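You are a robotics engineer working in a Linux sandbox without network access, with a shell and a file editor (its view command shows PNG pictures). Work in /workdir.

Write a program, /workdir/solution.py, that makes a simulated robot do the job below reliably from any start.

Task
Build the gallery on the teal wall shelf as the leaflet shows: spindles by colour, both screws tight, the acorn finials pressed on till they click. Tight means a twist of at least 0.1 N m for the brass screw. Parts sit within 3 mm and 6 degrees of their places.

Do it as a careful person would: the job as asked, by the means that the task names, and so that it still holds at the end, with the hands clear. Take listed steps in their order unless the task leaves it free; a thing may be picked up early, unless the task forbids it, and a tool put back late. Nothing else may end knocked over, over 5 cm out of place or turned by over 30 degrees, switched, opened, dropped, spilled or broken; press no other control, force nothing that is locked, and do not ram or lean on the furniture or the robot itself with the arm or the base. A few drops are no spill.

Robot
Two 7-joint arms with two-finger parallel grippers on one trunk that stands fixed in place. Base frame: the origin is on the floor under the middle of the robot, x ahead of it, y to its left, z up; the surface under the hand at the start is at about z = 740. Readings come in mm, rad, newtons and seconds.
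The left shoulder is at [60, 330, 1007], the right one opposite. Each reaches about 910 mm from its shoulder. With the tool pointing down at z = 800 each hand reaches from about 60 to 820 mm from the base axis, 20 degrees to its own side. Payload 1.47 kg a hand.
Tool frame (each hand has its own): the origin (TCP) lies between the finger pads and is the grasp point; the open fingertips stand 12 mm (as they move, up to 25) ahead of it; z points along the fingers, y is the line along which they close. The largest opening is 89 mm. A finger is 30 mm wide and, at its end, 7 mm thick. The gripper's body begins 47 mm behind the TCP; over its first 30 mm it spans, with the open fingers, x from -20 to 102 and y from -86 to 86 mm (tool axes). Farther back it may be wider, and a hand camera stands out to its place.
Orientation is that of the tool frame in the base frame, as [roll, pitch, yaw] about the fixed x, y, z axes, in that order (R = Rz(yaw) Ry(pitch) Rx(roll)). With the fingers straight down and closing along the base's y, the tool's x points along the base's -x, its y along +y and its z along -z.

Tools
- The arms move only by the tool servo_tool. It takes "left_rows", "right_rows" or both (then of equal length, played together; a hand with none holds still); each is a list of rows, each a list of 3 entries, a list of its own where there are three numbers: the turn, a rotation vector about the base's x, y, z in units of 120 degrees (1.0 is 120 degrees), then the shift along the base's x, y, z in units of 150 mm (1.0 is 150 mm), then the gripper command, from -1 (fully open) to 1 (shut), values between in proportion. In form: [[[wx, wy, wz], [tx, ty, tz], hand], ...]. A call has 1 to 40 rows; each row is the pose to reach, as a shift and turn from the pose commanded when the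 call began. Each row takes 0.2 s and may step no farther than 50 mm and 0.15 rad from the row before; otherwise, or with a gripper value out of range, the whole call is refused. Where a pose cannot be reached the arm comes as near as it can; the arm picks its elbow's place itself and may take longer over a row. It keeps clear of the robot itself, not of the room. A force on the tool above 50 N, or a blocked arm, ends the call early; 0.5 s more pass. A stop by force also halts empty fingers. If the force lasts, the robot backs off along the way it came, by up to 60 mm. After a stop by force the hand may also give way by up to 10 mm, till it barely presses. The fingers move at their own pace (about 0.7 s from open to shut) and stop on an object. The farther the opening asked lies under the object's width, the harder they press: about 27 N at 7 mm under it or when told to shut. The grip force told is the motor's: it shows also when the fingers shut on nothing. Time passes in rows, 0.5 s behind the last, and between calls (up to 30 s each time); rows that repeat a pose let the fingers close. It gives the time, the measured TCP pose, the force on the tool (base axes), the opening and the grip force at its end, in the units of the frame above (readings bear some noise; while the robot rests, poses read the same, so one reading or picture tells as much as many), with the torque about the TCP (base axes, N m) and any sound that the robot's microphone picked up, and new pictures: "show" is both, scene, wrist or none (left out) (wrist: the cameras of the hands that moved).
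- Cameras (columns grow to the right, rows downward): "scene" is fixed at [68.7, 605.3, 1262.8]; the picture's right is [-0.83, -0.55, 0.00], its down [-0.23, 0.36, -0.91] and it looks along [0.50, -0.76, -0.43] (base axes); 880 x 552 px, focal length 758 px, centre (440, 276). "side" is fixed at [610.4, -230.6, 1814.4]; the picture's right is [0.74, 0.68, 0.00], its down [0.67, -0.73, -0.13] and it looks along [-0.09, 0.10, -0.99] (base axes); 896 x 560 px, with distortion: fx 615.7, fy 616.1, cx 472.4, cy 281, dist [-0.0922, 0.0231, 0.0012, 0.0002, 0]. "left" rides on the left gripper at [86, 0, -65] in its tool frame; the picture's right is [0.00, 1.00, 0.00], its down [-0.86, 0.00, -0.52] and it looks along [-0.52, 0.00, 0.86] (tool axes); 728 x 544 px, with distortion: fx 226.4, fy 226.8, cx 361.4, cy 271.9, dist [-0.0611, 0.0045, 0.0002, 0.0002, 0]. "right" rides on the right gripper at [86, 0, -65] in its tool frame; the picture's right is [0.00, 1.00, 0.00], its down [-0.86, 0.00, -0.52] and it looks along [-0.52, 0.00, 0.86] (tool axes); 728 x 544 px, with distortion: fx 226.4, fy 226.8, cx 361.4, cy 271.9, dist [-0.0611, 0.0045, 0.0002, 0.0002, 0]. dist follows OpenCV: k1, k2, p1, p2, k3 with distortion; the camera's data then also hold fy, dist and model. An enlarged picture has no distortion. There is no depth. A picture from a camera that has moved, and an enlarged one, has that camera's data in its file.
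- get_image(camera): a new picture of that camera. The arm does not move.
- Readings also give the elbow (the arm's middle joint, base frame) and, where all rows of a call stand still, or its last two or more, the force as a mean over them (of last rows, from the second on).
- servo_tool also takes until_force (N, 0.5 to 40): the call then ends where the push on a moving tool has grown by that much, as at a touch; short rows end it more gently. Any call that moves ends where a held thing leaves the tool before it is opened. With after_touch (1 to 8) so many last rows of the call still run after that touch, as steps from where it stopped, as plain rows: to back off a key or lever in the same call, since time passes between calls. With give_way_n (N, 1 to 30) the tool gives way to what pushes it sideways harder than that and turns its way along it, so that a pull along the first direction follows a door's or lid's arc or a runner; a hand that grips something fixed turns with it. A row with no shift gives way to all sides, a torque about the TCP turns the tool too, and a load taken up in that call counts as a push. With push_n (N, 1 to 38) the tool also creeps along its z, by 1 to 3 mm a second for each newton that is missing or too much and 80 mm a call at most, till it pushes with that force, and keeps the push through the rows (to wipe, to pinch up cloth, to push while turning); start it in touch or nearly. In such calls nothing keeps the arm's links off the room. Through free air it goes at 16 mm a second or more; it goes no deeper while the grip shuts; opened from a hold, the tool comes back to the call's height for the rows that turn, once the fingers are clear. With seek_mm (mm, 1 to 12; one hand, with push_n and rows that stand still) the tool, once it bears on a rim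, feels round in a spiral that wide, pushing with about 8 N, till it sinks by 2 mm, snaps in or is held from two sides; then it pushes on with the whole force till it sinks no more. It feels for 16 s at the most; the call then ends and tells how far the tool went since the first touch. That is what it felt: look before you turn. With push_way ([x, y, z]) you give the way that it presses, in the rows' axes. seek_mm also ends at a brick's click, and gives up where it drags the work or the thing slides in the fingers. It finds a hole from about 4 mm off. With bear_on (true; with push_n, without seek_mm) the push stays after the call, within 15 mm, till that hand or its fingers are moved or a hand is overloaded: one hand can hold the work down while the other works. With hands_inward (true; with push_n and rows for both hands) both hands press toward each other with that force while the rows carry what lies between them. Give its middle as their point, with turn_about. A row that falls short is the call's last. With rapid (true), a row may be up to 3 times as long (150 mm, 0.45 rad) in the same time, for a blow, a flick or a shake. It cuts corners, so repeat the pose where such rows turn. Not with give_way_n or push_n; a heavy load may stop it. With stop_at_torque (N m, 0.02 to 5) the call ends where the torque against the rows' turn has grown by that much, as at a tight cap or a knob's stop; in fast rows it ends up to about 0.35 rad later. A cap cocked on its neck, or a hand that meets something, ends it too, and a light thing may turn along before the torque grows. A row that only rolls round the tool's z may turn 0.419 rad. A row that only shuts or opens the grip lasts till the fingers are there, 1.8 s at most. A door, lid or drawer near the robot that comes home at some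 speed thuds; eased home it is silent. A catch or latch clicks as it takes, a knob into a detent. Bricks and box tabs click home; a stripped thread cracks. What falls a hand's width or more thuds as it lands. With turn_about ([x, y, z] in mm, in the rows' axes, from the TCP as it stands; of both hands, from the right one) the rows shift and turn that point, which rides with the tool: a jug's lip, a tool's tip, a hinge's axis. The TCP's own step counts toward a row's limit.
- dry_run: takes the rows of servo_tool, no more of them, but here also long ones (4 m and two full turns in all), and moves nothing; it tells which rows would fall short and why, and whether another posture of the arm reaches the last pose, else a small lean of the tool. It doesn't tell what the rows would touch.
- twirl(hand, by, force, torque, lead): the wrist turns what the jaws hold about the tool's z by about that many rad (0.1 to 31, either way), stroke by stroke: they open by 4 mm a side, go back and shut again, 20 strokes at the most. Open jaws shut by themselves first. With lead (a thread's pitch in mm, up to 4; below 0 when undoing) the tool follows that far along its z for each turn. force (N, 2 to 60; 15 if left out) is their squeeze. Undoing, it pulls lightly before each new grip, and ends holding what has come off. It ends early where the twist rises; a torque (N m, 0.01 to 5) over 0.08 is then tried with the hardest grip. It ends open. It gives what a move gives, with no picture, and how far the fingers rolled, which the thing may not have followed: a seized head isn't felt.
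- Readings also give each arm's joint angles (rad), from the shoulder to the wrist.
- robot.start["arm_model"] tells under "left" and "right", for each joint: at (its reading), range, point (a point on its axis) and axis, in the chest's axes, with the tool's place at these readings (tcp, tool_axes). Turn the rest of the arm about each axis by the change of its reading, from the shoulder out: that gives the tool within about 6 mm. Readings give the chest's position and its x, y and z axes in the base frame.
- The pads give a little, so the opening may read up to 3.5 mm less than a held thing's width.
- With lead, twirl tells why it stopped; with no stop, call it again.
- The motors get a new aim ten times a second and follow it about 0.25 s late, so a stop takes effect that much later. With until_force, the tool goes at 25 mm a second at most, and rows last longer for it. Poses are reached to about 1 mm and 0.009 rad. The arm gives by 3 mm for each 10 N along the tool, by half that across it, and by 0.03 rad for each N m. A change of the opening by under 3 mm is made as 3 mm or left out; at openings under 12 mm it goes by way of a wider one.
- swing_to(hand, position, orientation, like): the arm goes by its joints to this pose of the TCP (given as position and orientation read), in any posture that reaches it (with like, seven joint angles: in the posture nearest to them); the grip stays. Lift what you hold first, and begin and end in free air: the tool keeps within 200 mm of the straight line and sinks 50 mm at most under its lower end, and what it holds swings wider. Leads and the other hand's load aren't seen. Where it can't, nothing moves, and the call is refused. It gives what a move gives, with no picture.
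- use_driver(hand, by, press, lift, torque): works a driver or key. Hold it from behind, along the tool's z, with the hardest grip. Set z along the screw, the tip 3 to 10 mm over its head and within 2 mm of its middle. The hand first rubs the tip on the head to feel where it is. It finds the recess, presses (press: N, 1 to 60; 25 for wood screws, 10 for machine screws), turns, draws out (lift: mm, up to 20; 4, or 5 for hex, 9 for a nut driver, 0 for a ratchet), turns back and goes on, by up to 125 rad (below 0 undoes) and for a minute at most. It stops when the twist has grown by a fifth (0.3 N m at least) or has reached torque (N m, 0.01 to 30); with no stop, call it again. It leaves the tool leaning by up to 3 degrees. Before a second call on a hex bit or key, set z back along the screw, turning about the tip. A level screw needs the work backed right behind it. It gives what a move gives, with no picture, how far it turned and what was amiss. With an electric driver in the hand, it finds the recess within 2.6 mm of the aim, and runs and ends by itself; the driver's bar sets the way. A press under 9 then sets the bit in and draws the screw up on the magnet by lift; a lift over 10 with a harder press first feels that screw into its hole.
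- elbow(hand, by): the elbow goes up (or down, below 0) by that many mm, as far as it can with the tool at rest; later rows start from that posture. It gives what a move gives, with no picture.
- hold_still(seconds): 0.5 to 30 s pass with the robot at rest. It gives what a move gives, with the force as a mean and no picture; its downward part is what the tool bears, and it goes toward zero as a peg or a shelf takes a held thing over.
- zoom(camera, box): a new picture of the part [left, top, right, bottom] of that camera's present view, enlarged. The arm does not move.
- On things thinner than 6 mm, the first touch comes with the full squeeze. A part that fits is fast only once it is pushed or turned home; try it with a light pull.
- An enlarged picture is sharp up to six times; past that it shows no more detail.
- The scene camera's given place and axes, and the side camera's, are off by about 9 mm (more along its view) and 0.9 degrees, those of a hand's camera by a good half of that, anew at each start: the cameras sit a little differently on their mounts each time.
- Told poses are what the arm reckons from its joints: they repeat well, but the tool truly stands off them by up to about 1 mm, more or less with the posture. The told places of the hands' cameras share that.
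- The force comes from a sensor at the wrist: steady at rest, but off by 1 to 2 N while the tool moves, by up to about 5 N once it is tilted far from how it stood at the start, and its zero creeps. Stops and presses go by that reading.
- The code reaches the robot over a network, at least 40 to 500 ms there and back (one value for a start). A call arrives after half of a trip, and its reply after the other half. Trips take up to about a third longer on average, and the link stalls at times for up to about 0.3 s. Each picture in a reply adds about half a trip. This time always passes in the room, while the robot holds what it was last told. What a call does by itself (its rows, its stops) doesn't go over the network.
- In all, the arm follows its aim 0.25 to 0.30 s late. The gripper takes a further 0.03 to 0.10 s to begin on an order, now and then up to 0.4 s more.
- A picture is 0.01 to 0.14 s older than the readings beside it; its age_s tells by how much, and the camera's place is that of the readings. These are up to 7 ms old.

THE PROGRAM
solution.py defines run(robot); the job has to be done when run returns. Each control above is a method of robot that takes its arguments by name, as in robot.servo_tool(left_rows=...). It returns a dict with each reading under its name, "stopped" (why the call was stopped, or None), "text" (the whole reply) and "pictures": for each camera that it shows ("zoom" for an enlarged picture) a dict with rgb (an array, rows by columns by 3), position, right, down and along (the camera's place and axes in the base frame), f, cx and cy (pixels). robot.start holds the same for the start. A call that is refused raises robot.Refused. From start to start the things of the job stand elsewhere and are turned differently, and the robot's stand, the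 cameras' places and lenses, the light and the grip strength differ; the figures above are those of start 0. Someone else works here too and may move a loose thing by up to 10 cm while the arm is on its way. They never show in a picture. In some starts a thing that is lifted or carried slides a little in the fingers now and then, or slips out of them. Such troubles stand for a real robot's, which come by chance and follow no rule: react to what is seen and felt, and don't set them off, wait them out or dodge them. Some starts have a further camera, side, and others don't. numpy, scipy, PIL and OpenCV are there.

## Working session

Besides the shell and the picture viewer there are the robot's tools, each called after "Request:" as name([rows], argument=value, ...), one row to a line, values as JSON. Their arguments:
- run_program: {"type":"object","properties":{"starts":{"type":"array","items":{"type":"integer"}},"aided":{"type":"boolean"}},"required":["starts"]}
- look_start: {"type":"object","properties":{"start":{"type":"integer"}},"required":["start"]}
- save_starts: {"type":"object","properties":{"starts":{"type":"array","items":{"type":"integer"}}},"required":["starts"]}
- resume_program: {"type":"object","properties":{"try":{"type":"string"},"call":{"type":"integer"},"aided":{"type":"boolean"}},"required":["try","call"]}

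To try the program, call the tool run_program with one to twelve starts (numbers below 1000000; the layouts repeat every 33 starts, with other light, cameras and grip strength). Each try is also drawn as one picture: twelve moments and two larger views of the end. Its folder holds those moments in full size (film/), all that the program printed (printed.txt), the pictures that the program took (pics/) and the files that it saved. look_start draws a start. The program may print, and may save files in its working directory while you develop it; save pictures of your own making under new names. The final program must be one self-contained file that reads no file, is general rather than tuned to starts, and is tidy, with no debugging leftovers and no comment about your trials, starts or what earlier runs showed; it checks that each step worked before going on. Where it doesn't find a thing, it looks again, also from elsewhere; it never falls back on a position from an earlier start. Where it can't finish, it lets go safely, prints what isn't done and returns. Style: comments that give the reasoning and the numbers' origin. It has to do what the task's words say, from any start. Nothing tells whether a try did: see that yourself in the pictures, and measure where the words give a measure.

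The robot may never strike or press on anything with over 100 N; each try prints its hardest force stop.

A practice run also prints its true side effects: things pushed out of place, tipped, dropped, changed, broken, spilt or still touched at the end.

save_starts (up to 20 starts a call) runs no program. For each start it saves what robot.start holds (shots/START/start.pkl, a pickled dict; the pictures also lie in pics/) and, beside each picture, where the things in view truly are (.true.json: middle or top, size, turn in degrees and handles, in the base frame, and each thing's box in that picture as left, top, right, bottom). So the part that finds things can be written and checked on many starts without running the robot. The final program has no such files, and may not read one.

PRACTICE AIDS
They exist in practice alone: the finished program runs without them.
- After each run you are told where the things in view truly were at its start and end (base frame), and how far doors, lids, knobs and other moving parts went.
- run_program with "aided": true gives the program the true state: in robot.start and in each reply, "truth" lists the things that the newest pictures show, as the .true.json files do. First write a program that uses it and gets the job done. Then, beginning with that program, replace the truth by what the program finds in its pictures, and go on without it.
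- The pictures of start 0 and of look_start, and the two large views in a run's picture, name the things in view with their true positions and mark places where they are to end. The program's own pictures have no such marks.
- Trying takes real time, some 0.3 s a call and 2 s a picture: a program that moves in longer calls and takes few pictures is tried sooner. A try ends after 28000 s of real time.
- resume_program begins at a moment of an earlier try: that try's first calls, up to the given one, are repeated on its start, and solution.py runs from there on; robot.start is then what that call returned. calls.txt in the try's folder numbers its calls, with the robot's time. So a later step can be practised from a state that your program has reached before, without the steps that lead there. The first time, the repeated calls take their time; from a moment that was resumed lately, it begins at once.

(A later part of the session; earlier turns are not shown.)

```bash
cd /workdir; cat src/a_head.py src/b_shapes.py
```

```text
"""Builds the gallery on the teal shelf in the order of the leaflet.

Posts, ferrules, spindles (blue, orange, yellow, orange, blue), rail, screws, finials.

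Everything is found with the two hand cameras, by laying the edges of a measured model of each
part over the pictures. The shelf is also the target on which both cameras are calibrated. For each
part a planner picks a hand and a grip that fit at both ends of the move; the part is measured again
just before it is gripped, and once more in the hand together with its seat, so that neither a moved
part nor a slide in the fingers nor the arm's own error ends up in the result.

Lengths are in mm, angles in rad unless they say otherwise, poses are 4 x 4 matrices.
"""
import functools
import itertools

import cv2
import numpy as np
from scipy.optimize import least_squares
from scipy.spatial.transform import Rotation

EX, EY, UP = np.eye(3)
DEG = np.pi / 180


class Trouble(Exception):
    """A step did not work out; whoever asked for it looks again and may try anew."""


def unit(v):
    return v / (np.linalg.norm(v, axis=-1, keepdims=True) + 1e-12)


def rz(a):
    c, s, o = np.cos(a), np.sin(a), np.zeros(np.shape(a))
    return np.stack([c, -s, o, s, c, o, o, o, o + 1], -1).reshape(np.shape(a) + (3, 3))


def ry(a):
    c, s, o = np.cos(a), np.sin(a), np.zeros(np.shape(a))
    return np.stack([c, o, s, o, o + 1, o, -s, o, c], -1).reshape(np.shape(a) + (3, 3))


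def turn(vector):
    return Rotation.from_rotvec(vector).as_matrix()


def turn_between(a, b):
    """The rotation vector, in base axes, that takes pose a's orientation to pose b's."""
    return Rotation.from_matrix(b[:3, :3] @ a[:3, :3].T).as_rotvec()


def frame(rotation=np.eye(3), origin=(0, 0, 0)):
    pose = np.eye(4)
    pose[:3, :3], pose[:3, 3] = rotation, origin
    return pose


def apply(pose, points):
    return np.asarray(points, float) @ pose[:3, :3].T + pose[:3, 3]


def shifted(pose, shift):
    return frame(pose[:3, :3], pose[:3, 3] + shift)


def turned(pose, vector, pivot):
    rotation = turn(vector)
    return frame(rotation, pivot - rotation @ pivot) @ pose


def blend(a, b, share):
    return frame(turn(share * turn_between(a, b)) @ a[:3, :3], a[:3, 3] + share * (b[:3, 3] - a[:3, 3]))


def angle_between(a, b):
    return float(np.arccos(np.clip(unit(a) @ unit(b), -1, 1)))


def azimuth(v):
    return float(np.arctan2(v[1], v[0]))


def circle(radius, count):
    return radius * rz(np.arange(count) * 2 * np.pi / count)[:, :, 0]


def tool_axes(yaw, tilt=0.0):
    """Fingers down, the camera side toward `yaw`; a tilt above 0 lifts the camera side."""
    return rz(yaw) @ ry(-tilt) @ np.diag([1.0, -1, -1])


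inverse = np.linalg.inv


# ---------------------------------------------------------------------------------------------
# Shapes: coarse solids to keep clear of, and exact edges to lay over pictures
# ---------------------------------------------------------------------------------------------

class Solids:
    """A set of boxes and upright drums, each with a pose and half sizes."""

    def __init__(self, poses=np.zeros((0, 4, 4)), halves=np.zeros((0, 3)), drums=np.zeros(0, bool)):
        self.poses, self.halves, self.drums = poses, halves, drums

    def __add__(self, other):
        return Solids(np.concatenate([self.poses, other.poses]), np.concatenate([self.halves, other.halves]),
                      np.concatenate([self.drums, other.drums]))

    def moved(self, pose):
        return Solids(pose @ self.poses, self.halves, self.drums)

    def grown(self, margin):
        return Solids(self.poses, self.halves + margin, self.drums)

    def local(self, points):
        return (points[None] - self.poses[:, None, :3, 3]) @ self.poses[:, :3, :3]

    def distances(self, points):
        """Signed distance of each point (columns) from each solid (rows)."""
        q = np.abs(self.local(points))
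        q[self.drums, :, 0] = np.hypot(q[self.drums, :, 0], q[self.drums, :, 1])
        q[self.drums, :, 1] = 0
        q -= self.halves[:, None]
        return np.sqrt((np.maximum(q, 0) ** 2).sum(2)) + np.minimum(q.max(2), 0)

    def distance(self, points):
        return self.distances(points).min(0, initial=1e4)

    def near(self, point, radius):
        keep = self.distances(point[None])[:, 0] < radius
        return Solids(self.poses[keep], self.halves[keep], self.drums[keep])

    def hide(self, points, eye):
        """Which points cannot be seen from the eye (one, or one for each). Drums count as their boxes."""
        start = self.local(points)
        way = self.local(np.atleast_2d(eye)) - start
        way[np.abs(way) < 1e-9] = 1e-9
        a, b = (-self.halves[:, None] - start) / way, (self.halves[:, None] - start) / way
        enter, leave = np.minimum(a, b).max(2), np.maximum(a, b).min(2)
        return ((enter < leave) & (leave > 0) & (enter < 1)).any(0)

    def skin(self, step):
        """Points all over the boxes' faces, at most `step` apart."""
        points = []
        for pose, half in zip(self.poses, self.halves):
            grid = np.stack(np.meshgrid(*[np.linspace(-h, h, int(np.ceil(2 * h / step)) + 1) for h in half]), -1)
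            grid = grid.reshape(-1, 3)
            points.append(apply(pose, grid[(np.abs(grid) > half - 1e-6).any(1)]))
        return np.concatenate(points)


def box(x, y, z):
    low, high = np.array([x, y, z], float).T
    return Solids(frame(origin=(low + high) / 2)[None], np.abs(high - low)[None] / 2, np.array([False]))


def drum(radius, z):
    return Solids(frame(origin=(0, 0, np.mean(z)))[None], np.array([[radius, radius, (z[1] - z[0]) / 2]]),
                  np.array([True]))


def bar(start, end, half_width, half_thickness):
    """A box between two points of the y-z plane, `half_width` to each side along x."""
    start, end = np.array([0, *start], float), np.array([0, *end], float)
    along = unit(end - start)
    pose = frame(np.stack([EX, np.cross(along, EX), along], 1), (start + end) / 2)
    return Solids(pose[None], np.array([[half_width, half_thickness, np.linalg.norm(end - start) / 2]]),
                  np.array([False]))


def edges(points, tangents, normal_a, normal_b, sharp):
    """Short pieces of edge, one a row: middle, direction times length, both faces' normals, sharp or not."""
    columns = [np.broadcast_to(c, np.shape(points)) for c in (points, tangents, normal_a, normal_b)]
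    return np.hstack(columns + [np.full((len(points), 1), float(sharp))])


def line_edges(start, end, normal_a, normal_b, step=1.5):
    start, end = np.array(start, float), np.array(end, float)
    count = max(1, round(np.linalg.norm(end - start) / step))
    points = start + (np.arange(count)[:, None] + 0.5) / count * (end - start)
    return edges(points, (end - start) / count, normal_a, normal_b, True)


def box_edges(x, y, z, step=1.5):
    bounds, found = np.array([x, y, z], float), []
    for along, i, j in itertools.product(range(3), (0, 1), (0, 1)):
        a, b = (along + 1) % 3, (along + 2) % 3
        start, end = bounds[:, 0].copy(), bounds[:, 1].copy()
        start[a] = end[a] = bounds[a, i]
        start[b] = end[b] = bounds[b, j]
        found.append(line_edges(start, end, np.eye(3)[a] * (2 * i - 1), np.eye(3)[b] * (2 * j - 1), step))
    return np.vstack(found)


def rim_edges(centre, radius, facing=UP, count=24):
    """The rim of a round hole in a face that looks up or down."""
    ring = rz(np.arange(count) * 2 * np.pi / count)
    return edges(centre + ring[:, :, 0] * radius, ring[:, :, 1] * radius * 2 * np.pi / count, facing, facing, True)


def square_rim_edges(centre, half):
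    corners = centre + half * np.array([[1, 1, 0], [-1, 1, 0], [-1, -1, 0], [1, -1, 0]])
    return np.vstack([line_edges(corners[i - 1], corners[i], UP, UP) for i in range(4)])


def turned_edges(profile, crease, count=40):
    """Edges of a turned part, from its (radius, height) profile that runs from the foot to the top.

    A bend of the profile by more than `crease` shows as a line.
    """
    pitch = 2 * np.pi / count
    profile = np.array([(0, profile[0][1]), *profile, (0, profile[-1][1])], float)
    ways = np.diff(profile, axis=0)
    normals = unit(np.stack([ways[:, 1], 0 * ways[:, 1], -ways[:, 0]], 1))
    ring, before, after = (rz((np.arange(count) + k) * pitch) for k in (0, -0.5, 0.5))
    found = []
    for i in range(1, len(profile) - 1):
        radius, height = profile[i]
        found.append(edges(after @ [radius, 0, height], after[:, :, 1] * radius * pitch, after @ normals[i - 1],
                           after @ normals[i], angle_between(normals[i - 1], normals[i]) > crease))
        pieces = max(1, round(np.hypot(*ways[i]) / 1.5)) if i < len(profile) - 2 else 0
        for k in range(pieces):
            radius, height = profile[i] + (k + 0.5) / pieces * ways[i]
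            found.append(edges(ring @ [radius, 0, height], ring @ [ways[i, 0], 0, ways[i, 1]] / pieces,
                               before @ normals[i], after @ normals[i], False))
    return np.vstack(found)


class Shape:
    """A thing's geometry in its own frame. A turned part has a profile about its z axis.

    `points` lie on its edges and surface, `core` well inside it, where its colour can be read.
    """

    def __init__(self, solids, *edge_sets, profile=None, crease=55 * DEG):
        self.solids = solids
        self.profile = None if profile is None else np.array(profile, float)
        self.edges = np.vstack(edge_sets + (() if profile is None else (turned_edges(profile, crease),)))
        self.normals = np.stack([self.edges[:, 6:9], self.edges[:, 9:12]])
        self.levels = (self.normals * self.edges[:, :3]).sum(2)
        self.low, self.high = self.edges[:, :3].min(0), self.edges[:, :3].max(0)
        self.middle = (self.low + self.high) / 2
        self.radius = float(np.linalg.norm(self.high - self.low) / 2)
        self.points = self.edges[np.unique(np.round(self.edges[:, :3] / 3), axis=0, return_index=True)[1], :3]
        if profile is None:
            self.core = Solids(solids.poses[:1], solids.halves[:1] - 3.5, solids.drums[:1]).skin(self.radius / 8)
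        else:
            heights = np.linspace(self.low[2] + 2, self.high[2] - 2, 24)
            radii = 0.7 * np.interp(heights, self.profile[:, 1], self.profile[:, 0])
            self.core = rz(2.4 * np.arange(24))[:, :, 0] * radii[:, None] + heights[:, None] * UP

    def blocks(self, points, ways):
        """Whether the shape's body lies along those ways from the points."""
        if self.profile is None:
            return self.solids.grown(-0.3).hide(points + ways, points + 2 * self.radius * ways)
        ray = points[:, None] + ways[:, None] * (1.5 * (1.3 * self.radius) ** np.linspace(0, 1, 16))[:, None]
        radius = np.interp(ray[..., 2], self.profile[:, 1], self.profile[:, 0], left=0, right=0)
        return (np.hypot(ray[..., 0], ray[..., 1]) < radius - 0.25).any(1)

    def edges_seen_from(self, eye):
        """The rows of `edges` that make the outline or are sharp and in sight; the eye is in the shape's frame."""
        a, b = (self.normals @ eye - self.levels) / np.linalg.norm(eye - self.middle)
        seen = self.edges[(a * b < 0) | ((self.edges[:, 12] > 0) & (np.maximum(a, b) > 0.1))]
        return seen[~self.blocks(seen[:, :3], unit(eye - seen[:, :3]))]

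    def stand_out(self, seen, eye):
        """Which of these edges must show: holes' rims, and those that have the background behind them."""
        return (seen[:, 6:9] == seen[:, 9:12]).all(1) | ~self.blocks(seen[:, :3], unit(seen[:, :3] - eye))


class Group:
    """Shapes that are fixed to each other, to be fitted as one. `members` pairs each with its pose."""

    def __init__(self, members):
        self.members = members
        self.solids = [shape.solids.grown(-0.3).moved(pose) for shape, pose in members]

    def edges_seen_from(self, eye):
        found = []
        for i, (shape, pose) in enumerate(self.members):
            seen = shape.edges_seen_from(apply(inverse(pose), eye))
            vectors = seen[:, :12].reshape(-1, 4, 3) @ pose[:3, :3].T
            vectors[:, 0] += pose[:3, 3]
            hidden = sum(self.solids[:i] + self.solids[i + 1:], Solids()).hide(vectors[:, 0], eye)
            found.append(np.c_[vectors.reshape(-1, 12), seen[:, 12]][~hidden])
        return np.vstack(found)

    @staticmethod
    def stand_out(seen, _):
        return np.ones(len(seen), bool)


# All sizes were measured in calibrated close-ups. A part's origin is the middle of its foot and its
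# z axis points up once it is built in. The shelf's origin is the middle hole in its top face, with
# x toward the backboard and y along the row of holes.
PITCH, POST_Y = 44.0, 135.0
SHELF_HEIGHT, RECESS, TENON, POST_LENGTH, RAIL_HEIGHT = 20.0, 3.0, 15.0, 85.0, 16.0
FERRULE_HEIGHT, SPINDLE_PIN, SHANK, SCREW_LENGTH = 14.0, 25.0, 22.0, 27.0

SHELF = Shape(
    sum((box((76, 87), (-y, y), (0, z)) for y, z in ((160, 37), (135, 45), (110, 52), (80, 59), (45, 65))),
        box((-23, 87), (-160, 160), (-SHELF_HEIGHT, 0))),
    *(rim_edges((0, i * PITCH, 0), 11.53, count=32) for i in range(-2, 3)),
    *(rim_edges((0, i * PITCH, -RECESS), 4.7, count=16) for i in range(-2, 3)),
    *(square_rim_edges((0, y, 0), 6.75) for y in (-POST_Y, POST_Y)),
    *(line_edges((-23, y, 0), (70, y, 0), UP, UP, 3) for y in (-160, 160)),
    line_edges((-23, -160, 0), (-23, 160, 0), UP, UP, 3))
POST = Shape(
    box((-11, 11), (-11, 11), (TENON, POST_LENGTH)) + box((-6.5, 6.5), (-6.5, 6.5), (0, TENON)),
    box_edges((-10.85, 10.85), (-10.85, 10.85), (TENON + 0.15, POST_LENGTH - 0.15)),
    box_edges((-6.4, 6.4), (-6.4, 6.4), (0.1, TENON + 2)), rim_edges((0, 0, POST_LENGTH), 3.2, count=16))
FERRULE = Shape(
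    drum(11, (0, FERRULE_HEIGHT)), rim_edges((0, 0, FERRULE_HEIGHT - 1), 5), rim_edges((0, 0, 1), 5, -UP),
    profile=[(10.5, 0), (11, 0.5), (11, FERRULE_HEIGHT - 0.5), (10.5, FERRULE_HEIGHT)], crease=40 * DEG)
SPINDLE = Shape(
    drum(4.5, (0, 91)) + drum(9, (SPINDLE_PIN, 62)) + drum(7, (62, 85)),
    profile=[(3.4, 0), (4.45, 2), (4.5, 25), (8.35, 25.01), (8.35, 29.2), (5.55, 34), (6.7, 37.5), (8.8, 43.1),
             (9.05, 50.2), (8.7, 56), (4.9, 70.2), (7.1, 75.2), (7.1, 76), (5.15, 79.7), (6.8, 81.7), (6.8, 83.7),
             (4.05, 83.71), (4, 88.6), (2.1, 91)])
RAIL = Shape(
    box((-12, 12), (-152, 152), (0, RAIL_HEIGHT)), box_edges((-12, 12), (-152, 152), (0, RAIL_HEIGHT), 2.5),
    *(rim_edges((0, y, RAIL_HEIGHT), 3.3, count=20) for y in (-POST_Y, POST_Y)))
SCREW = Shape(
    drum(3, (0, SHANK)) + drum(5.7, (SHANK, SCREW_LENGTH)),
    profile=[(2.1, 0), (2.9, 1.2), (2.9, SHANK), (5.5, SHANK + 0.01), (5.5, 25.3), (4.2, SCREW_LENGTH)])
FINIAL = Shape(
    drum(11, (0, 9)) + drum(9.8, (9, 25)) + drum(5, (25, 29)), rim_edges((0, 0, 0), 6.6, -UP),
    profile=[(10.6, 0), (10.6, 8.7), (6.7, 11), (9.1, 15), (9.6, 17), (9.1, 19), (6.5, 24.8), (4.2, 27.2), (0.8, 29)])

DRIVER = Shape(
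    drum(3, (0, 97)) + drum(16.5, (97, 201)),
    profile=[(1, 0), (2.7, 3), (2.7, 97), (10, 98), (12.7, 104), (12, 120), (16, 145), (16, 193), (8, 201)])
LEAFLET = Shape(  # an A3 card that leans back by 30 degrees; here it stands upright, its face toward -x
    box((0, 8), (-240, 240), (0, 297)), box_edges((0, 0.1), (-210, 210), (0, 297), 6))

# The board with the blocks that are fixed on it: two spindle racks, the post rack and the screw block.
BOARD_THICKNESS = 9.0
BOARD_BOXES = [((-165, 165), (-400, 400), (0, 9)), ((-87.7, -51.7), (215, 375), (9, 35)),
               ((-17.7, 18.3), (245, 350), (9, 35)), ((60.3, 100.3), (240, 350), (9, 24)),
               ((22.3, 48.3), (-290, -205), (9, 24))]
BOARD = Shape(sum((box(*bounds) for bounds in BOARD_BOXES), Solids()), *(box_edges(*bounds, 6) for bounds in BOARD_BOXES))


def finger_tip(opening):
    """How far the fingertips stand ahead of the TCP: they swing on 55 mm links (checked by touch)."""
    return np.sqrt(55.0 ** 2 - (opening / 2 - 8.5) ** 2) - 30.0


FINGER_HALF_WIDTH, FINGER_CORNER, PAD_LENGTH = 16.0, 3.0, 40.0
HAND_BODY = (box((-21, 24), (-50, 50), (-75, -46)) + box((-32, 34), (-52, 52), (-140, -75))
             + box((-53, -32), (-20, 20), (-124, -84)) + box((-42, 42), (-42, 42), (-215, -140))
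             + box((-14, 14), (-14, 14), (-14, 14)).moved(frame(ry(-31 * DEG), (94, 0, -79)))
             + box((-30, 30), (-6, 6), (-6, 6)).moved(frame(ry(-33 * DEG), (60, 0, -108))))


def finger_solids(opening):
    """Both fingers in the tool frame: their plates, and what carries the plates."""
    tip, half = finger_tip(opening), opening / 2
    corner = (np.interp(opening, (10, 40, 89), (53, 66, 82)), np.interp(opening, (10, 40, 89), (-44, -51, -69)))
    plate = box((-FINGER_HALF_WIDTH, FINGER_HALF_WIDTH), (half, half + 7), (tip - 41, tip))
    links = (box((-8.5, 8.5), (half + 7, half + 13.5), (tip - 42, tip - 8.5))
             + box((-14, 14), (half + 2, half + 18), (tip - 70, tip - 41))
             + bar((half + 11, tip - 47), corner, 7.5, 7) + bar(corner, (42, -80), 7.5, 7))
    flip = frame(rz(np.pi))
    return plate + plate.moved(flip), links + links.moved(flip)
```

```bash
cd /workdir; cat src/c_vision.py src/d_arm.py
```

```text
# ---------------------------------------------------------------------------------------------
# Vision: pictures, and fitting a shape's edges to them
# ---------------------------------------------------------------------------------------------

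TABLE_GUESS = 740.0  # the height given for the work surface, used until the shelf has been touched


def camera_pose(picture):
    axes = np.stack([picture["right"], picture["down"], picture["along"]], 1)
    return frame(Rotation.from_matrix(axes).as_matrix(), picture["position"])


def to_lab(rgb):
    return cv2.cvtColor(rgb.astype(np.float32) / 255, cv2.COLOR_RGB2Lab)


def log_tone(rgb):
    """Logarithms of red over green, blue over green, and green. Shade leaves the first two as they are."""
    logs = np.log(rgb.astype(np.float32) + 4)
    return np.stack([logs[..., 0] - logs[..., 1], logs[..., 2] - logs[..., 1], logs[..., 1]], -1)


def white_balance(rgb):
    """Gains that make this picture grey on the whole, as the room, the table and the hand are."""
    red, blue, _ = np.median(log_tone(rgb), (0, 1))
    gains = np.exp([-red, 0, -blue])
    return gains / gains.min()


def likeness(tone, colour):
    """How well tones fit a colour, from 0 to 1; the colour is a middle tone and its spread."""
    middle, spread = np.float32(colour)
    return np.exp(-(((tone - middle) / spread) ** 2).sum(-1))


def sample(image, pixels):
    pixels = pixels.astype(np.float32)
    return cv2.remap(image, pixels[..., 0], pixels[..., 1], cv2.INTER_LINEAR, borderMode=cv2.BORDER_REPLICATE)


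class View:
    """An enlarged (so undistorted) picture of a hand camera, with the hand as it stood."""

    def __init__(self, picture, arm):
        self.rgb, self.f = np.minimum(picture["rgb"] * arm.mount.gains, 255).astype(np.uint8), picture["f"]
        self.centre = np.array([picture["cx"], picture["cy"]]) - 0.5
        self.size = np.array(self.rgb.shape[1::-1])
        self.mount = arm.mount
        self.told_tool, self.camera = arm.told_pose, arm.camera
        self.opening = arm.opening
        self.lab = cv2.GaussianBlur(to_lab(self.rgb), (0, 0), 0.8)

    def tone(self):
        """The picture's log tones, the third being by how much a small patch outshines what is around it."""
        tone = log_tone(cv2.GaussianBlur(self.rgb, (0, 0), 1.0))
        side = int(45 * self.f / max(self.eye[2] - TABLE_GUESS, 60))  # 45 mm is wider than any small part
        tone[..., 2] = np.minimum(cv2.morphologyEx(tone[..., 2].copy(), cv2.MORPH_TOPHAT, np.ones((side, side))), 0.4)
        return tone

    @property
    def pose(self):
        return self.tool @ self.camera @ self.mount.correction

    @property
    def tool(self):
        return shifted(self.told_tool, self.mount.offset)

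    @property
    def eye(self):
        return self.pose[:3, 3]

    @property
    def hand(self):
        plates, links = finger_solids(self.opening)
        return (plates.grown(0.4) + links.grown(1) + box((-21, 28), (-54, 54), (-120, -45))).moved(self.tool)

    def project(self, points):
        local = apply(inverse(self.pose), points)
        return local[..., :2] / np.maximum(local[..., 2:], 1) * self.f + self.centre

    def shows(self, points, border=4):
        pixels = self.project(points)
        return ((pixels > border) & (pixels < self.size - 1 - border)).all(-1)

    def onto(self, pixels, height):
        """Where the rays through these pixels come down to that height."""
        rays = np.c_[(pixels - self.centre) / self.f, np.ones(len(pixels))] @ self.pose[:3, :3].T
        return self.eye + rays * (height - self.eye[2]) / np.minimum(rays[:, 2:], -0.01)

    def scale(self, point):
        """Pixels to a millimetre at that point."""
        return self.f / max((point - self.eye) @ self.pose[:3, 2], 1)

    def outline(self, shape, pose, others=Solids()):
        """The shape's edges that this picture shows: points and tangents in the base frame, and their rows."""
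        seen = shape.edges_seen_from(apply(inverse(pose), self.eye))
        seen = seen[self.shows(apply(pose, seen[:, :3]))]
        points = apply(pose, seen[:, :3])
        keep = ~(self.hand + others).hide(points + unit(self.eye - points), self.eye)
        return points[keep], seen[keep, 3:6] @ pose[:3, :3].T, seen[keep]

    def match(self, points, tangents, reach):
        """Looks across each piece of edge, `reach` mm to each side, for the picture's edge.

        Gives for each piece how its image moves across the edge as the point moves (px per mm), how
        far off the picture's edge lies (px), its contrast and the piece's length (px).
        """
        pixels = self.project(points)
        along = self.project(points + tangents / 2) - self.project(points - tangents / 2)
        length, along = np.linalg.norm(along, axis=1), unit(along)
        across = along @ [[0, 1], [-1, 0]]
        slope = np.stack([((self.project(points + 0.01 * e) - pixels) * across).sum(1) * 100 for e in np.eye(3)], 1)
        span = max(2.0, reach * self.scale(points.mean(0)))
        steps = np.arange(-np.ceil(span) - 1.5, np.ceil(span) + 1.6, 0.5)
        line = pixels[:, None] + steps[:, None] * across[:, None]
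        colours = sum(sample(self.lab, line + k * along[:, None]) for k in (-2, -1, 0, 1, 2)) / 5
        # Colour counts for more than lightness, which shadows and highlights change as well.
        contrast = np.linalg.norm((colours[:, 4:] - colours[:, :-4]) * (1, 1.5, 1.5), axis=2)
        steps, rows = steps[2:-2], np.arange(len(points))
        before, here, after = contrast[:, :-2], contrast[:, 1:-1], contrast[:, 2:]
        merit = np.sqrt(here) * ((here >= before) & (here > after)) * np.exp(-(steps[1:-1] / span) ** 2)
        best = merit.argmax(1)
        before, here, after = before[rows, best], here[rows, best], after[rows, best]
        offset = steps[1:-1][best] + 0.25 * (before - after) / np.minimum(before - 2 * here + after, -1e-6)
        found = merit[rows, best] > 0
        return slope, np.where(found, offset, span), np.where(found, here, 0), length


EDGE_CONTRAST = 2.5  # Lab units over two pixels; grain and wood figure stay under it
MODEL_ERROR = 0.25  # how far a piece of edge may lie off its model, however sharp the picture


def edge_weights(contrast, length):
    return np.clip(contrast / EDGE_CONTRAST - 0.7, 0, 1) * np.minimum(length / 4, 1)


def robust_step(jacobian, offsets, weights, tolerance, prior):
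    """One Gauss-Newton step in units of the prior's spread; edges beyond the tolerance fade out."""
    step = np.zeros(len(prior))
    for _ in range(5):
        w = weights / (1 + ((offsets - jacobian @ step) / tolerance) ** 2) ** 2
        step = np.linalg.solve(jacobian.T @ (jacobian * w[:, None]) + np.eye(len(prior)),
                               jacobian.T @ (w * offsets) - prior)
    return step


def fit(shape, guess, views, spread, reach=2.0, axes=np.eye(3), others=Solids(), pivot=None):
    """The pose near the guess at which the shape's edges meet the pictures' edges.

    `spread` says how far the guess may be off: three shifts and three turns along `axes`.
    """
    spread, state, pose = np.array(spread, float), np.zeros(6), guess
    pivot = apply(guess, shape.middle) if pivot is None else pivot
    for span in reach * np.array([1, 0.7, 0.5, 0.35, 0.25, 0.2]):
        rows = []
        for view in views:
            points, tangents, _ = view.outline(shape, pose, others)
            if len(points) > 5:
                slope, offsets, contrast, length = view.match(points, tangents, span)
                lever = np.cross(points - pivot - axes @ (state * spread)[:3], slope)
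                tolerance = np.full(len(points), max(0.8, 0.5 * span * view.scale(pivot)))
                weights = edge_weights(contrast, length) / (1 + (MODEL_ERROR * view.scale(pivot)) ** 2)
                rows.append((np.hstack([slope @ axes, lever @ axes]) * spread, offsets, weights, tolerance))
        if not rows:
            break
        state += robust_step(*map(np.concatenate, zip(*rows)), state)
        change = state * spread
        pose = shifted(turned(guess, axes @ change[3:], pivot), axes @ change[:3])
    return pose


def agreement(shape, pose, views, others=Solids(), tolerance=0.35):
    """The share of the shape's edges that the pictures bear out, and those edges' length in mm.

    An edge between two faces of one colour counts if it shows, but is not missed if it doesn't.
    """
    good = total = 0.0
    for view in views:
        points, tangents, seen = view.outline(shape, pose, others)
        if len(points) > 5:
            scale = view.scale(points.mean(0))
            _, offsets, contrast, length = view.match(points, tangents, 2 * tolerance)
            credit = (np.abs(offsets) < max(1.2, tolerance * scale)) * np.clip(contrast / EDGE_CONTRAST - 0.8, 0, 1)
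            good += (length * credit).sum() / scale
            total += (length * np.maximum(credit, shape.stand_out(seen, apply(inverse(pose), view.eye)))).sum() / scale
    return good / max(total, 1e-6), total


class Plan:
    """Pictures laid flat on a level plane, where moving a thing only shifts its outline.

    One picture shows a whole thing as its camera sees it. Several agree only about what lies in the plane.
    """

    def __init__(self, views, centre, half, step, skip=Solids()):
        self.views, self.centre, self.step = views, np.array(centre, float), step
        self.eye = views[0].eye if len(views) == 1 else self.centre + 1e5 * UP
        self.count = int(half / step)
        ticks = np.arange(-self.count, self.count + 1) * step
        self.grid = self.centre + np.stack(np.meshgrid(ticks, ticks, [0.0], indexing="ij"), -1)[:, :, 0]
        wanted = skip.distance(self.grid.reshape(-1, 3)).reshape(self.grid.shape[:2]) > 0
        self.shown = [view.shows(self.grid) & wanted for view in views]
        self.likenesses = {}

    def flat(self, view, image):
        blur = 0.4 * self.step * view.scale(self.centre)
        return sample(cv2.GaussianBlur(image, (0, 0), blur) if blur > 1 else image, view.project(self.grid))

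    def strength(self):
        """For eight directions: how clear an edge of that direction is at or next to each cell, 0 to 1."""
        best = np.zeros((8,) + self.grid.shape[:2], np.float32)
        for view, shown in zip(self.views, self.shown):
            lab = self.flat(view, view.lab) * np.float32([1, 1.5, 1.5])
            dx, dy = cv2.Sobel(lab, -1, 0, 1) / 4, cv2.Sobel(lab, -1, 1, 0) / 4
            xx, xy, yy = (dx * dx).sum(2), (dx * dy).sum(2), (dy * dy).sum(2)
            angle = np.float32(np.arange(8) * np.pi / 8)[:, None, None]
            power = np.sqrt(np.maximum(xx * np.cos(angle) ** 2 + xy * np.sin(2 * angle) + yy * np.sin(angle) ** 2, 0))
            best = np.maximum(best, (power - 1.5 * np.roll(power, 4, 0) - 1) * shown)
        return np.stack([cv2.dilate(clear / (clear + 5), np.ones((2, 2))) for clear in best])

    def likeness(self, colour):
        if colour not in self.likenesses:
            self.likenesses[colour] = np.max([likeness(self.flat(view, view.tone), colour) * shown
                                              for view, shown in zip(self.views, self.shown)], 0)
        return self.likenesses[colour]

    def cells(self, points):
        flat = self.eye + (points - self.eye) * (self.centre[2] - self.eye[2]) / np.minimum(points[:, 2:] - self.eye[2], -1)
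        return (flat - self.centre)[:, :2] / self.step + self.count

    def in_plane(self, points):
        return np.abs(points[:, 2] - self.centre[2]) < (np.inf if len(self.views) == 1 else 16)

    def gather(self, maps, cells, r):
        """The mean of the maps at their cells, for each shift of all the cells by up to r."""
        total = np.zeros((2 * r + 1, 2 * r + 1), np.float32)
        inside = (np.abs(np.round(cells) - self.count) <= self.count - r).all(1).tolist()
        for values, (i, j) in itertools.compress(zip(maps, np.round(cells).astype(int).tolist()), inside):
            total += values[i - r:i + r + 1, j - r:j + r + 1]
        return total / max(len(cells), 1)

    def slide(self, shape, pose, radius, colour=None, pieces=64):
        """Slides the shape by up to `radius` to where its edges and colour fit best; gives the fit and the pose."""
        seen = shape.edges_seen_from(apply(inverse(pose), self.eye))
        seen = seen[self.in_plane(apply(pose, seen[:, :3]))]
        points, tangents = apply(pose, seen[:, :3]), seen[:, 3:6] @ pose[:3, :3].T
        ways = self.cells(points + tangents / 2) - self.cells(points - tangents / 2)
        lengths = np.cumsum(np.linalg.norm(ways, axis=1))
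        chosen = np.searchsorted(lengths, (np.arange(pieces) + 0.5) / pieces * lengths[-1])
        directions = np.round(np.arctan2(ways[chosen, 1], ways[chosen, 0]) / (np.pi / 8) + 4).astype(int) % 8
        r = int(radius / self.step)
        total = self.gather([self.strength[k] for k in directions], self.cells(points[chosen]) + 0.5, r)
        if colour is not None:
            core = apply(pose, shape.core)
            core = core[self.in_plane(core)]
            total *= 0.2 + 0.8 * self.gather(itertools.repeat(self.likeness(colour)), self.cells(core), r)
        i, j = np.unravel_index(total.argmax(), total.shape)
        gain = self.step * (self.eye[2] - points[:, 2].mean()) / (self.eye[2] - self.centre[2])
        return float(total[i, j]), shifted(pose, gain * np.array([i - r, j - r, 0]))

    def search(self, shape, guesses, radius, colour=None, pieces=64):
        """Slides each guess; gives their fits and poses, the best first."""
        return sorted((self.slide(shape, guess, radius, colour, pieces) for guess in guesses), key=lambda found: -found[0])


def blobs(mask):
    """The connected patches of a mask as arrays of cell indices, the largest first."""
    count, labels, stats, _ = cv2.connectedComponentsWithStats(mask.astype(np.uint8))
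    found = []
    for k in 1 + np.argsort(-stats[1:, 4]):
        left, top, width, height, _ = stats[k]
        found.append(np.argwhere(labels[top:top + height, left:left + width] == k) + (top, left))
    return found


# ---------------------------------------------------------------------------------------------
# The arms
# ---------------------------------------------------------------------------------------------

# The links with all joints at 0 and the joints' ranges, from robot.start["arm_model"].
UPPER_ARM, FOREARM, WRIST = np.array([[52.5, 0, 293.0], [-77.5, 0, 342.5], [-76.0, 0, 246.8]])
JOINT_LOW = np.array([-3.054, -2.024, -3.054, -0.052, -3.054, -1.658, -3.054])
JOINT_HIGH = np.array([3.054, 2.059, 3.054, 3.159, 3.054, 3.106, 3.054])
STRETCHED = np.arctan2(52.5, 293.0) + np.arctan2(77.5, 342.5)  # the elbow joint with the arm straight
FULL_OPENING = 88.8


class Mount:
    """One hand's calibration: its camera's error, the arm's against the other arm, and the colour gains."""
< truncated lines 294-341 >
...d
        self.load = np.zeros((0, 3))  # points of what the hand holds, in the tool frame
        self.camera = inverse(self.told_pose) @ camera_pose(self.lens)

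    # ----- readings

    def value(self, what):
        return np.array(self.reading[f"{self.name}_{what}"], float)

    @property
    def told_pose(self):
        return frame(Rotation.from_euler("xyz", self.value("orientation")).as_matrix(), self.value("position"))

    @property
    def pose(self):
        return shifted(self.told_pose, self.mount.offset)

    @property
    def joints(self):
        return self.value("joint angles")

    @property
    def opening(self):
        return float(self.value("gripper_width"))

    # ----- kinematics

    def forward(self, q):
        """The tool's pose at these joint angles, and the places of elbow and wrist."""
        s = -self.side
        upper = rz(s * q[0]) @ ry(q[1]) @ rz(s * q[2])
        fore = upper @ ry(q[3])
        last = fore @ rz(s * q[4]) @ ry(q[5])
        elbow = self.shoulder + self.mount.offset + upper @ UPPER_ARM
        wrist = elbow + fore @ FOREARM
        return frame(last @ rz(s * q[6] + np.pi), wrist + last @ WRIST), elbow, wrist

    def postures(self, pose):
        """Joint angles that reach the pose, in closed form for each of many angles of the last joint."""
        s = -self.side
        q7 = np.linspace(JOINT_LOW[6], JOINT_HIGH[6], 120)
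        last = pose[:3, :3] @ rz(-np.pi - s * q7)
        reach = pose[:3, 3] - last @ WRIST - self.shoulder - self.mount.offset
        a, b = np.linalg.norm(UPPER_ARM), np.linalg.norm(FOREARM)
        bend = ((reach ** 2).sum(1) - a * a - b * b) / (2 * a * b)
        q4 = np.arccos(np.clip(bend, -1, 1)) + STRETCHED
        seen = ry(-q4) @ UPPER_ARM + FOREARM  # shoulder to wrist, in the forearm's frame
        # The forearm lies square to joint 6, at a known angle to the line from shoulder to wrist.
        hinge = last[:, :, 1]
        flat = reach - hinge * (reach * hinge).sum(1, keepdims=True)
        cos = seen[:, 2] / np.linalg.norm(flat, axis=1)
        ok = (np.abs(bend) < 1) & (np.abs(cos) < 1)
        q4, q7, last, reach, seen, hinge, flat, cos = (v[ok] for v in (q4, q7, last, reach, seen, hinge, flat, cos))
        found = []
        for swivel in (1, -1):
            z = unit(flat) * cos[:, None] + swivel * np.cross(hinge, unit(flat)) * np.sqrt(1 - cos ** 2)[:, None]
            x = (reach - seen[:, 2:] * z) / seen[:, :1]
            fore = np.stack([x, np.cross(z, x), z], -1)
            upper, wrist = fore @ ry(-q4), fore.transpose(0, 2, 1) @ last
            q5, q6 = np.arctan2(-wrist[:, 0, 1], wrist[:, 1, 1]), np.arctan2(-wrist[:, 2, 0], wrist[:, 2, 2])
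            for lean in (1, -1):
                q1 = np.arctan2(lean * upper[:, 1, 2], lean * upper[:, 0, 2])
                q2 = lean * np.arccos(np.clip(upper[:, 2, 2], -1, 1))
                q3 = np.arctan2(lean * upper[:, 2, 1], -lean * upper[:, 2, 0])
                found.append(np.stack([s * q1, q2, s * q3, q4, s * q5, q6, q7], 1))
        found = np.concatenate(found)
        return found[((found > JOINT_LOW + 0.06) & (found < JOINT_HIGH - 0.06)).all(1)]

    @staticmethod
    def strain(q):
        """How awkward postures are: elbow swung out or low, arm stretched or folded, joints near their ends."""
        q = np.atleast_2d(q)
        ends = np.maximum(0.35 - np.minimum(q - JOINT_LOW, JOINT_HIGH - q), 0).sum(1)
        return (0.6 * np.abs(q[:, 2]) + 0.25 * np.abs(q[:, 4]) + 0.5 * np.maximum(np.abs(q[:, 0]) - 1.0, 0) + 6 * ends
                + 4 * np.maximum(STRETCHED + 0.5 - q[:, 3], 0) + 0.5 * np.maximum(1.9 - q[:, 3], 0)
                + 3 * np.maximum(-0.5 - q[:, 5], 0))

    def posture(self, pose, near=None, pull=0.15):
        """The easiest posture for the pose and its cost; `pull` is the price of a radian away from `near`."""
        q = self.postures(pose)
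        if not len(q):
            return None, np.inf
        cost = self.strain(q)
        if near is not None:
            cost = cost + pull * np.linalg.norm(q - near, axis=1)
        return q[cost.argmin()], float(cost.min())

    def link_room(self, q, solids):
        """Room about the forearm and wrist (50 mm in radius), also from the hand's own camera."""
        pose, elbow, wrist = self.forward(q)
        share = np.linspace(0, 1, 9)[:, None]
        forearm = elbow + share * (wrist - elbow)
        points = np.vstack([forearm, wrist + share[::2] * (apply(pose, (0, 0, -230)) - wrist)])
        to_camera = np.linalg.norm(forearm - apply(pose, (94, 0, -79)), axis=1).min() - 75
        return min(float(solids.distance(points).min()) - 55, to_camera)

    # ----- moves

    def call(self, control, **arguments):
        try:
            self.reading = {**self.reading, **getattr(self.robot, control)(**arguments)}
        except self.robot.Refused as refusal:
            raise Trouble(f"{control} was refused: {refusal}") from None
        return self.reading

    def servo(self, poses, **options):
        """Leads the tool through the poses, one a row; tells whether something ended the call early."""
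        rows = []
        for pose in poses:
            told = shifted(pose, -self.mount.offset)
            rows.append([(turn_between(self.aim, told) / (120 * DEG)).tolist(),
                         ((told[:3, 3] - self.aim[:3, 3]) / 150).tolist(), 1 - 2 * self.grip / FULL_OPENING])
        stopped = self.call("servo_tool", **{f"{self.name}_rows": rows}, **options)["stopped"]
        self.aim = self.told_pose if stopped or "push_n" in options else told
        return bool(stopped)

    @property
    def aimed(self):
        return shifted(self.aim, self.mount.offset)

    def line(self, goal, step=35.0, **options):
        """A straight move with `step` mm a row; tells whether it was ended early."""
        start = self.aimed
        count = np.ceil(max(np.linalg.norm(goal[:3, 3] - start[:3, 3]) / step,
                            np.linalg.norm(turn_between(start, goal)) / 0.13, 1))
        count = int(min(count, 40))
        return self.servo([blend(start, goal, (i + 1) / count) for i in range(count)], **options)

    def move(self, goal, step=35.0, **options):
        """A straight move that has to arrive."""
        for _ in range(2):
            if self.line(goal, step, **options):
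                break
            if np.linalg.norm(self.pose[:3, 3] - goal[:3, 3]) + 100 * np.linalg.norm(turn_between(self.pose, goal)) < 4:
                return
            self.aim = self.told_pose
        raise Trouble(f"the {self.name} hand did not arrive: {self.reading['stopped'] or 'out of reach'}")

        self.grip = float(np.clip(opening, 0, FULL_OPENING))
        self.servo([self.aimed])

    def swing(self, goal, q):
        told = shifted(goal, -self.mount.offset)
        self.call("swing_to", hand=self.name, position=told[:3, 3].tolist(), like=q.tolist(),
                  orientation=Rotation.from_matrix(told[:3, :3]).as_euler("xyz").tolist())
        self.aim = told
        if self.reading["stopped"]:
            self.aim = self.told_pose
            raise Trouble(f"the {self.name} arm was stopped: {self.reading['stopped']}")

    def room(self, pose, solids):
        """The room of the hand and of its load at this pose."""
        opening = self.opening if len(self.load) else self.grip
        return min(hand_room(pose, opening, solids), float(solids.distance(apply(pose, self.load)).min(initial=1e4)))

    def line_is_clear(self, start, goal, solids, margin):
        """Whether a straight move keeps the margin, or at least the room that its tighter end has."""
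        count = int(max(np.linalg.norm(goal[:3, 3] - start[:3, 3]) / 12,
                        np.linalg.norm(turn_between(start, goal)) / 0.1)) + 2
        rooms = [self.room(blend(start, goal, share), solids) for share in np.linspace(0, 1, count)]
        return min(rooms) >= min(margin, rooms[0] - 0.5, rooms[-1] - 0.5)

    def follow(self, start, goal, q):
        """The posture in which a straight move from posture q ends, or None if the arm cannot make it."""
        count = int(max(np.linalg.norm(goal[:3, 3] - start[:3, 3]) / 40,
                        np.linalg.norm(turn_between(start, goal)) / 0.2)) + 2
        for share in np.linspace(0, 1, count)[1:]:
            options = self.postures(blend(start, goal, share))
            if not len(options):
                return None
            # With the upper arm near upright, joints 1 and 3 can stand in for each other.
            change = options - q
            size = np.abs(change[:, [1, 3, 5, 6]]).sum(1) + np.abs(change[:, 0] + change[:, 2]) + 0.3 * np.abs(change[:, 2])
            if size.min() > 1.3:
                return None
            q = options[size.argmin()]
        return q

    def raised(self, pose, q, level):
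        """The pose lifted to that level, drawn in toward the shoulder as far as reach demands."""
        if pose[2, 3] >= level:
            return pose, q
        inward = unit((self.shoulder - pose[:3, 3]) * (1, 1, 0))
        for draw in (0, 20, 45, 80):
            high = shifted(pose, (level - pose[2, 3]) * UP + draw * inward)
            q_high = self.follow(pose, high, q)
            if q_high is not None and (q_high[3] > STRETCHED + 0.25 or draw == 80):
                return high, q_high
        return None, None

    def swings(self, q_start, q_end):
        """Postures along a joint move, so close that swing_to's own limits leave each leg as it is."""
        path = np.array([self.forward(q)[0][:3, 3] for q in np.linspace(q_start, q_end, 9)])
        bulge = np.linalg.norm(path - np.linspace(path[0], path[-1], 9), axis=1).max()
        if bulge < 120 and path[:, 2].min() > min(path[0, 2], path[-1, 2]) - 30:
            return [q_end]
        middle = (q_start + q_end) / 2
        return self.swings(q_start, middle) + self.swings(middle, q_end)

    def travel(self, goal, q_goal, solids, margin=14.0):
        """Goes to a pose in free air: straight if that is short and clear, else up, by the joints, and down."""
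        start, q_start = self.aimed, self.joints
        if np.linalg.norm(turn_between(start, goal)) < 0.8 and np.linalg.norm(goal[:3, 3] - start[:3, 3]) < 200:
            q = self.follow(start, goal, q_start)
            if (q is not None and self.strain(q)[0] < self.strain(q_goal)[0] + 0.7
                    and self.line_is_clear(start, goal, solids, margin)):
                return self.move(goal)
        lowest = min(start[2, 3], goal[2, 3])
        for level in lowest + np.array([0, 25, 50, 80, 110, 150, 200, 260]):
            (up, q_up), (over, q_over) = self.raised(start, q_start, level), self.raised(goal, q_goal, level)
            if up is None or over is None:
                continue
            path = np.linspace(q_up, q_over, int(np.abs(q_over - q_up).max() / 0.05) + 3)
            if (all(self.room(self.forward(q)[0], solids) > margin and self.link_room(q, solids) > 0 for q in path)
                    and self.line_is_clear(start, up, solids, 4) and self.line_is_clear(over, goal, solids, 4)):
                if up is not start:
                    self.move(up)
                for q in self.swings(q_up, q_over):
                    self.swing(self.forward(q)[0], q)
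                if over is not goal:
                    self.move(goal)
                return None
        raise Trouble(f"no free way for the {self.name} hand")

    # ----- the camera

    def eye_pose(self, pose):
        return pose @ self.camera @ self.mount.correction

    def look(self, points):
        """An enlarged picture that takes in these points, as far as the camera's field allows.

        The camera's place is reckoned from the tool's, which is read once the arm has settled. The
        place told with the picture has an offset of its own, which would not turn with the hand.
        """
        self.call("hold_still", seconds=0.5)
        local = apply(inverse(self.eye_pose(self.pose)), points)
        flat = np.clip(local[:, :2] / np.maximum(local[:, 2:], 1), -1.8, 1.8)
        square = (flat ** 2).sum(1, keepdims=True)
        k1, k2 = self.lens["dist"][:2] if self.lens.get("dist") is not None else (0, 0)
        pixels = flat * (1 + k1 * square + k2 * square ** 2) * self.lens["f"] + (self.lens["cx"], self.lens["cy"])
        size = np.array(self.lens["rgb"].shape[1::-1], float)
        low, high = np.clip(pixels.min(0), 0, size), np.clip(pixels.max(0), 0, size)
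        half = size / 2 * np.clip(1.1 * ((high - low) / size).max(), 1 / 6, 1)  # six times is the last sharp step
        middle = np.clip((low + high) / 2, half, size - half)
        reply = self.call("zoom", camera=self.name, box=np.r_[middle - half, middle + half].tolist())
        return View(reply["pictures"]["zoom"], self)

    def look_at(self, centre, radius):
        return self.look(centre + radius * np.vstack([self.eye_pose(self.pose)[:3, :2].T * s for s in (1, -1)]))

    def lookout(self, eye, target, solids, yaws=np.arange(24) * 15 * DEG, near=None):
        """The easiest pose, and posture, that has the camera at `eye` and the target clear of the fingers."""
        options = []
        for yaw, off_axis in itertools.product(yaws, (12 * DEG, 0.0, 24 * DEG)):
            # The fingers come into the picture 10 degrees below its middle, so the target goes above that.
            along = unit(target - eye)
            right = unit(np.cross(along, -(rz(yaw) @ EX)) * -1)
            camera = frame(np.stack([right, np.cross(along, right), along], 1) @ turn(-off_axis * EX), eye)
            pose = camera @ inverse(self.camera @ self.mount.correction)
            q, cost = self.posture(pose, self.joints if near is None else near, pull=0.35)
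            if q is not None:
                options.append((cost + 2 * abs(off_axis - 12 * DEG), pose, q))
        for _, pose, q in sorted(options, key=lambda option: option[0]):
            if self.room(pose, solids) > 15 and self.link_room(q, solids) > 0:
                return pose, q
        return None, None

    def look_from_above(self, target, height, solids, **options):
        """Brings the camera over the target, or as nearly so as the arm can."""
        inward = unit((self.shoulder - target) * (1, 1, 0))
        for lean, rise in itertools.product((0, 0.15, 0.3, 0.5), (1, 1.3)):
            pose, q = self.lookout(target + rise * height * (UP + lean * inward), target, solids, **options)
            if pose is not None:
                return self.travel(pose, q, solids)
        raise Trouble(f"the {self.name} camera cannot get over that place")

    def park(self, solids):
        """Out to its own side, clear of the other arm and of the work."""
        pose = frame(tool_axes(self.side * 60 * DEG), self.shoulder + (230, self.side * 290, 20))
        if np.linalg.norm(self.pose[:3, 3] - pose[:3, 3]) > 30:
            self.travel(pose, self.posture(pose)[0], solids)
```

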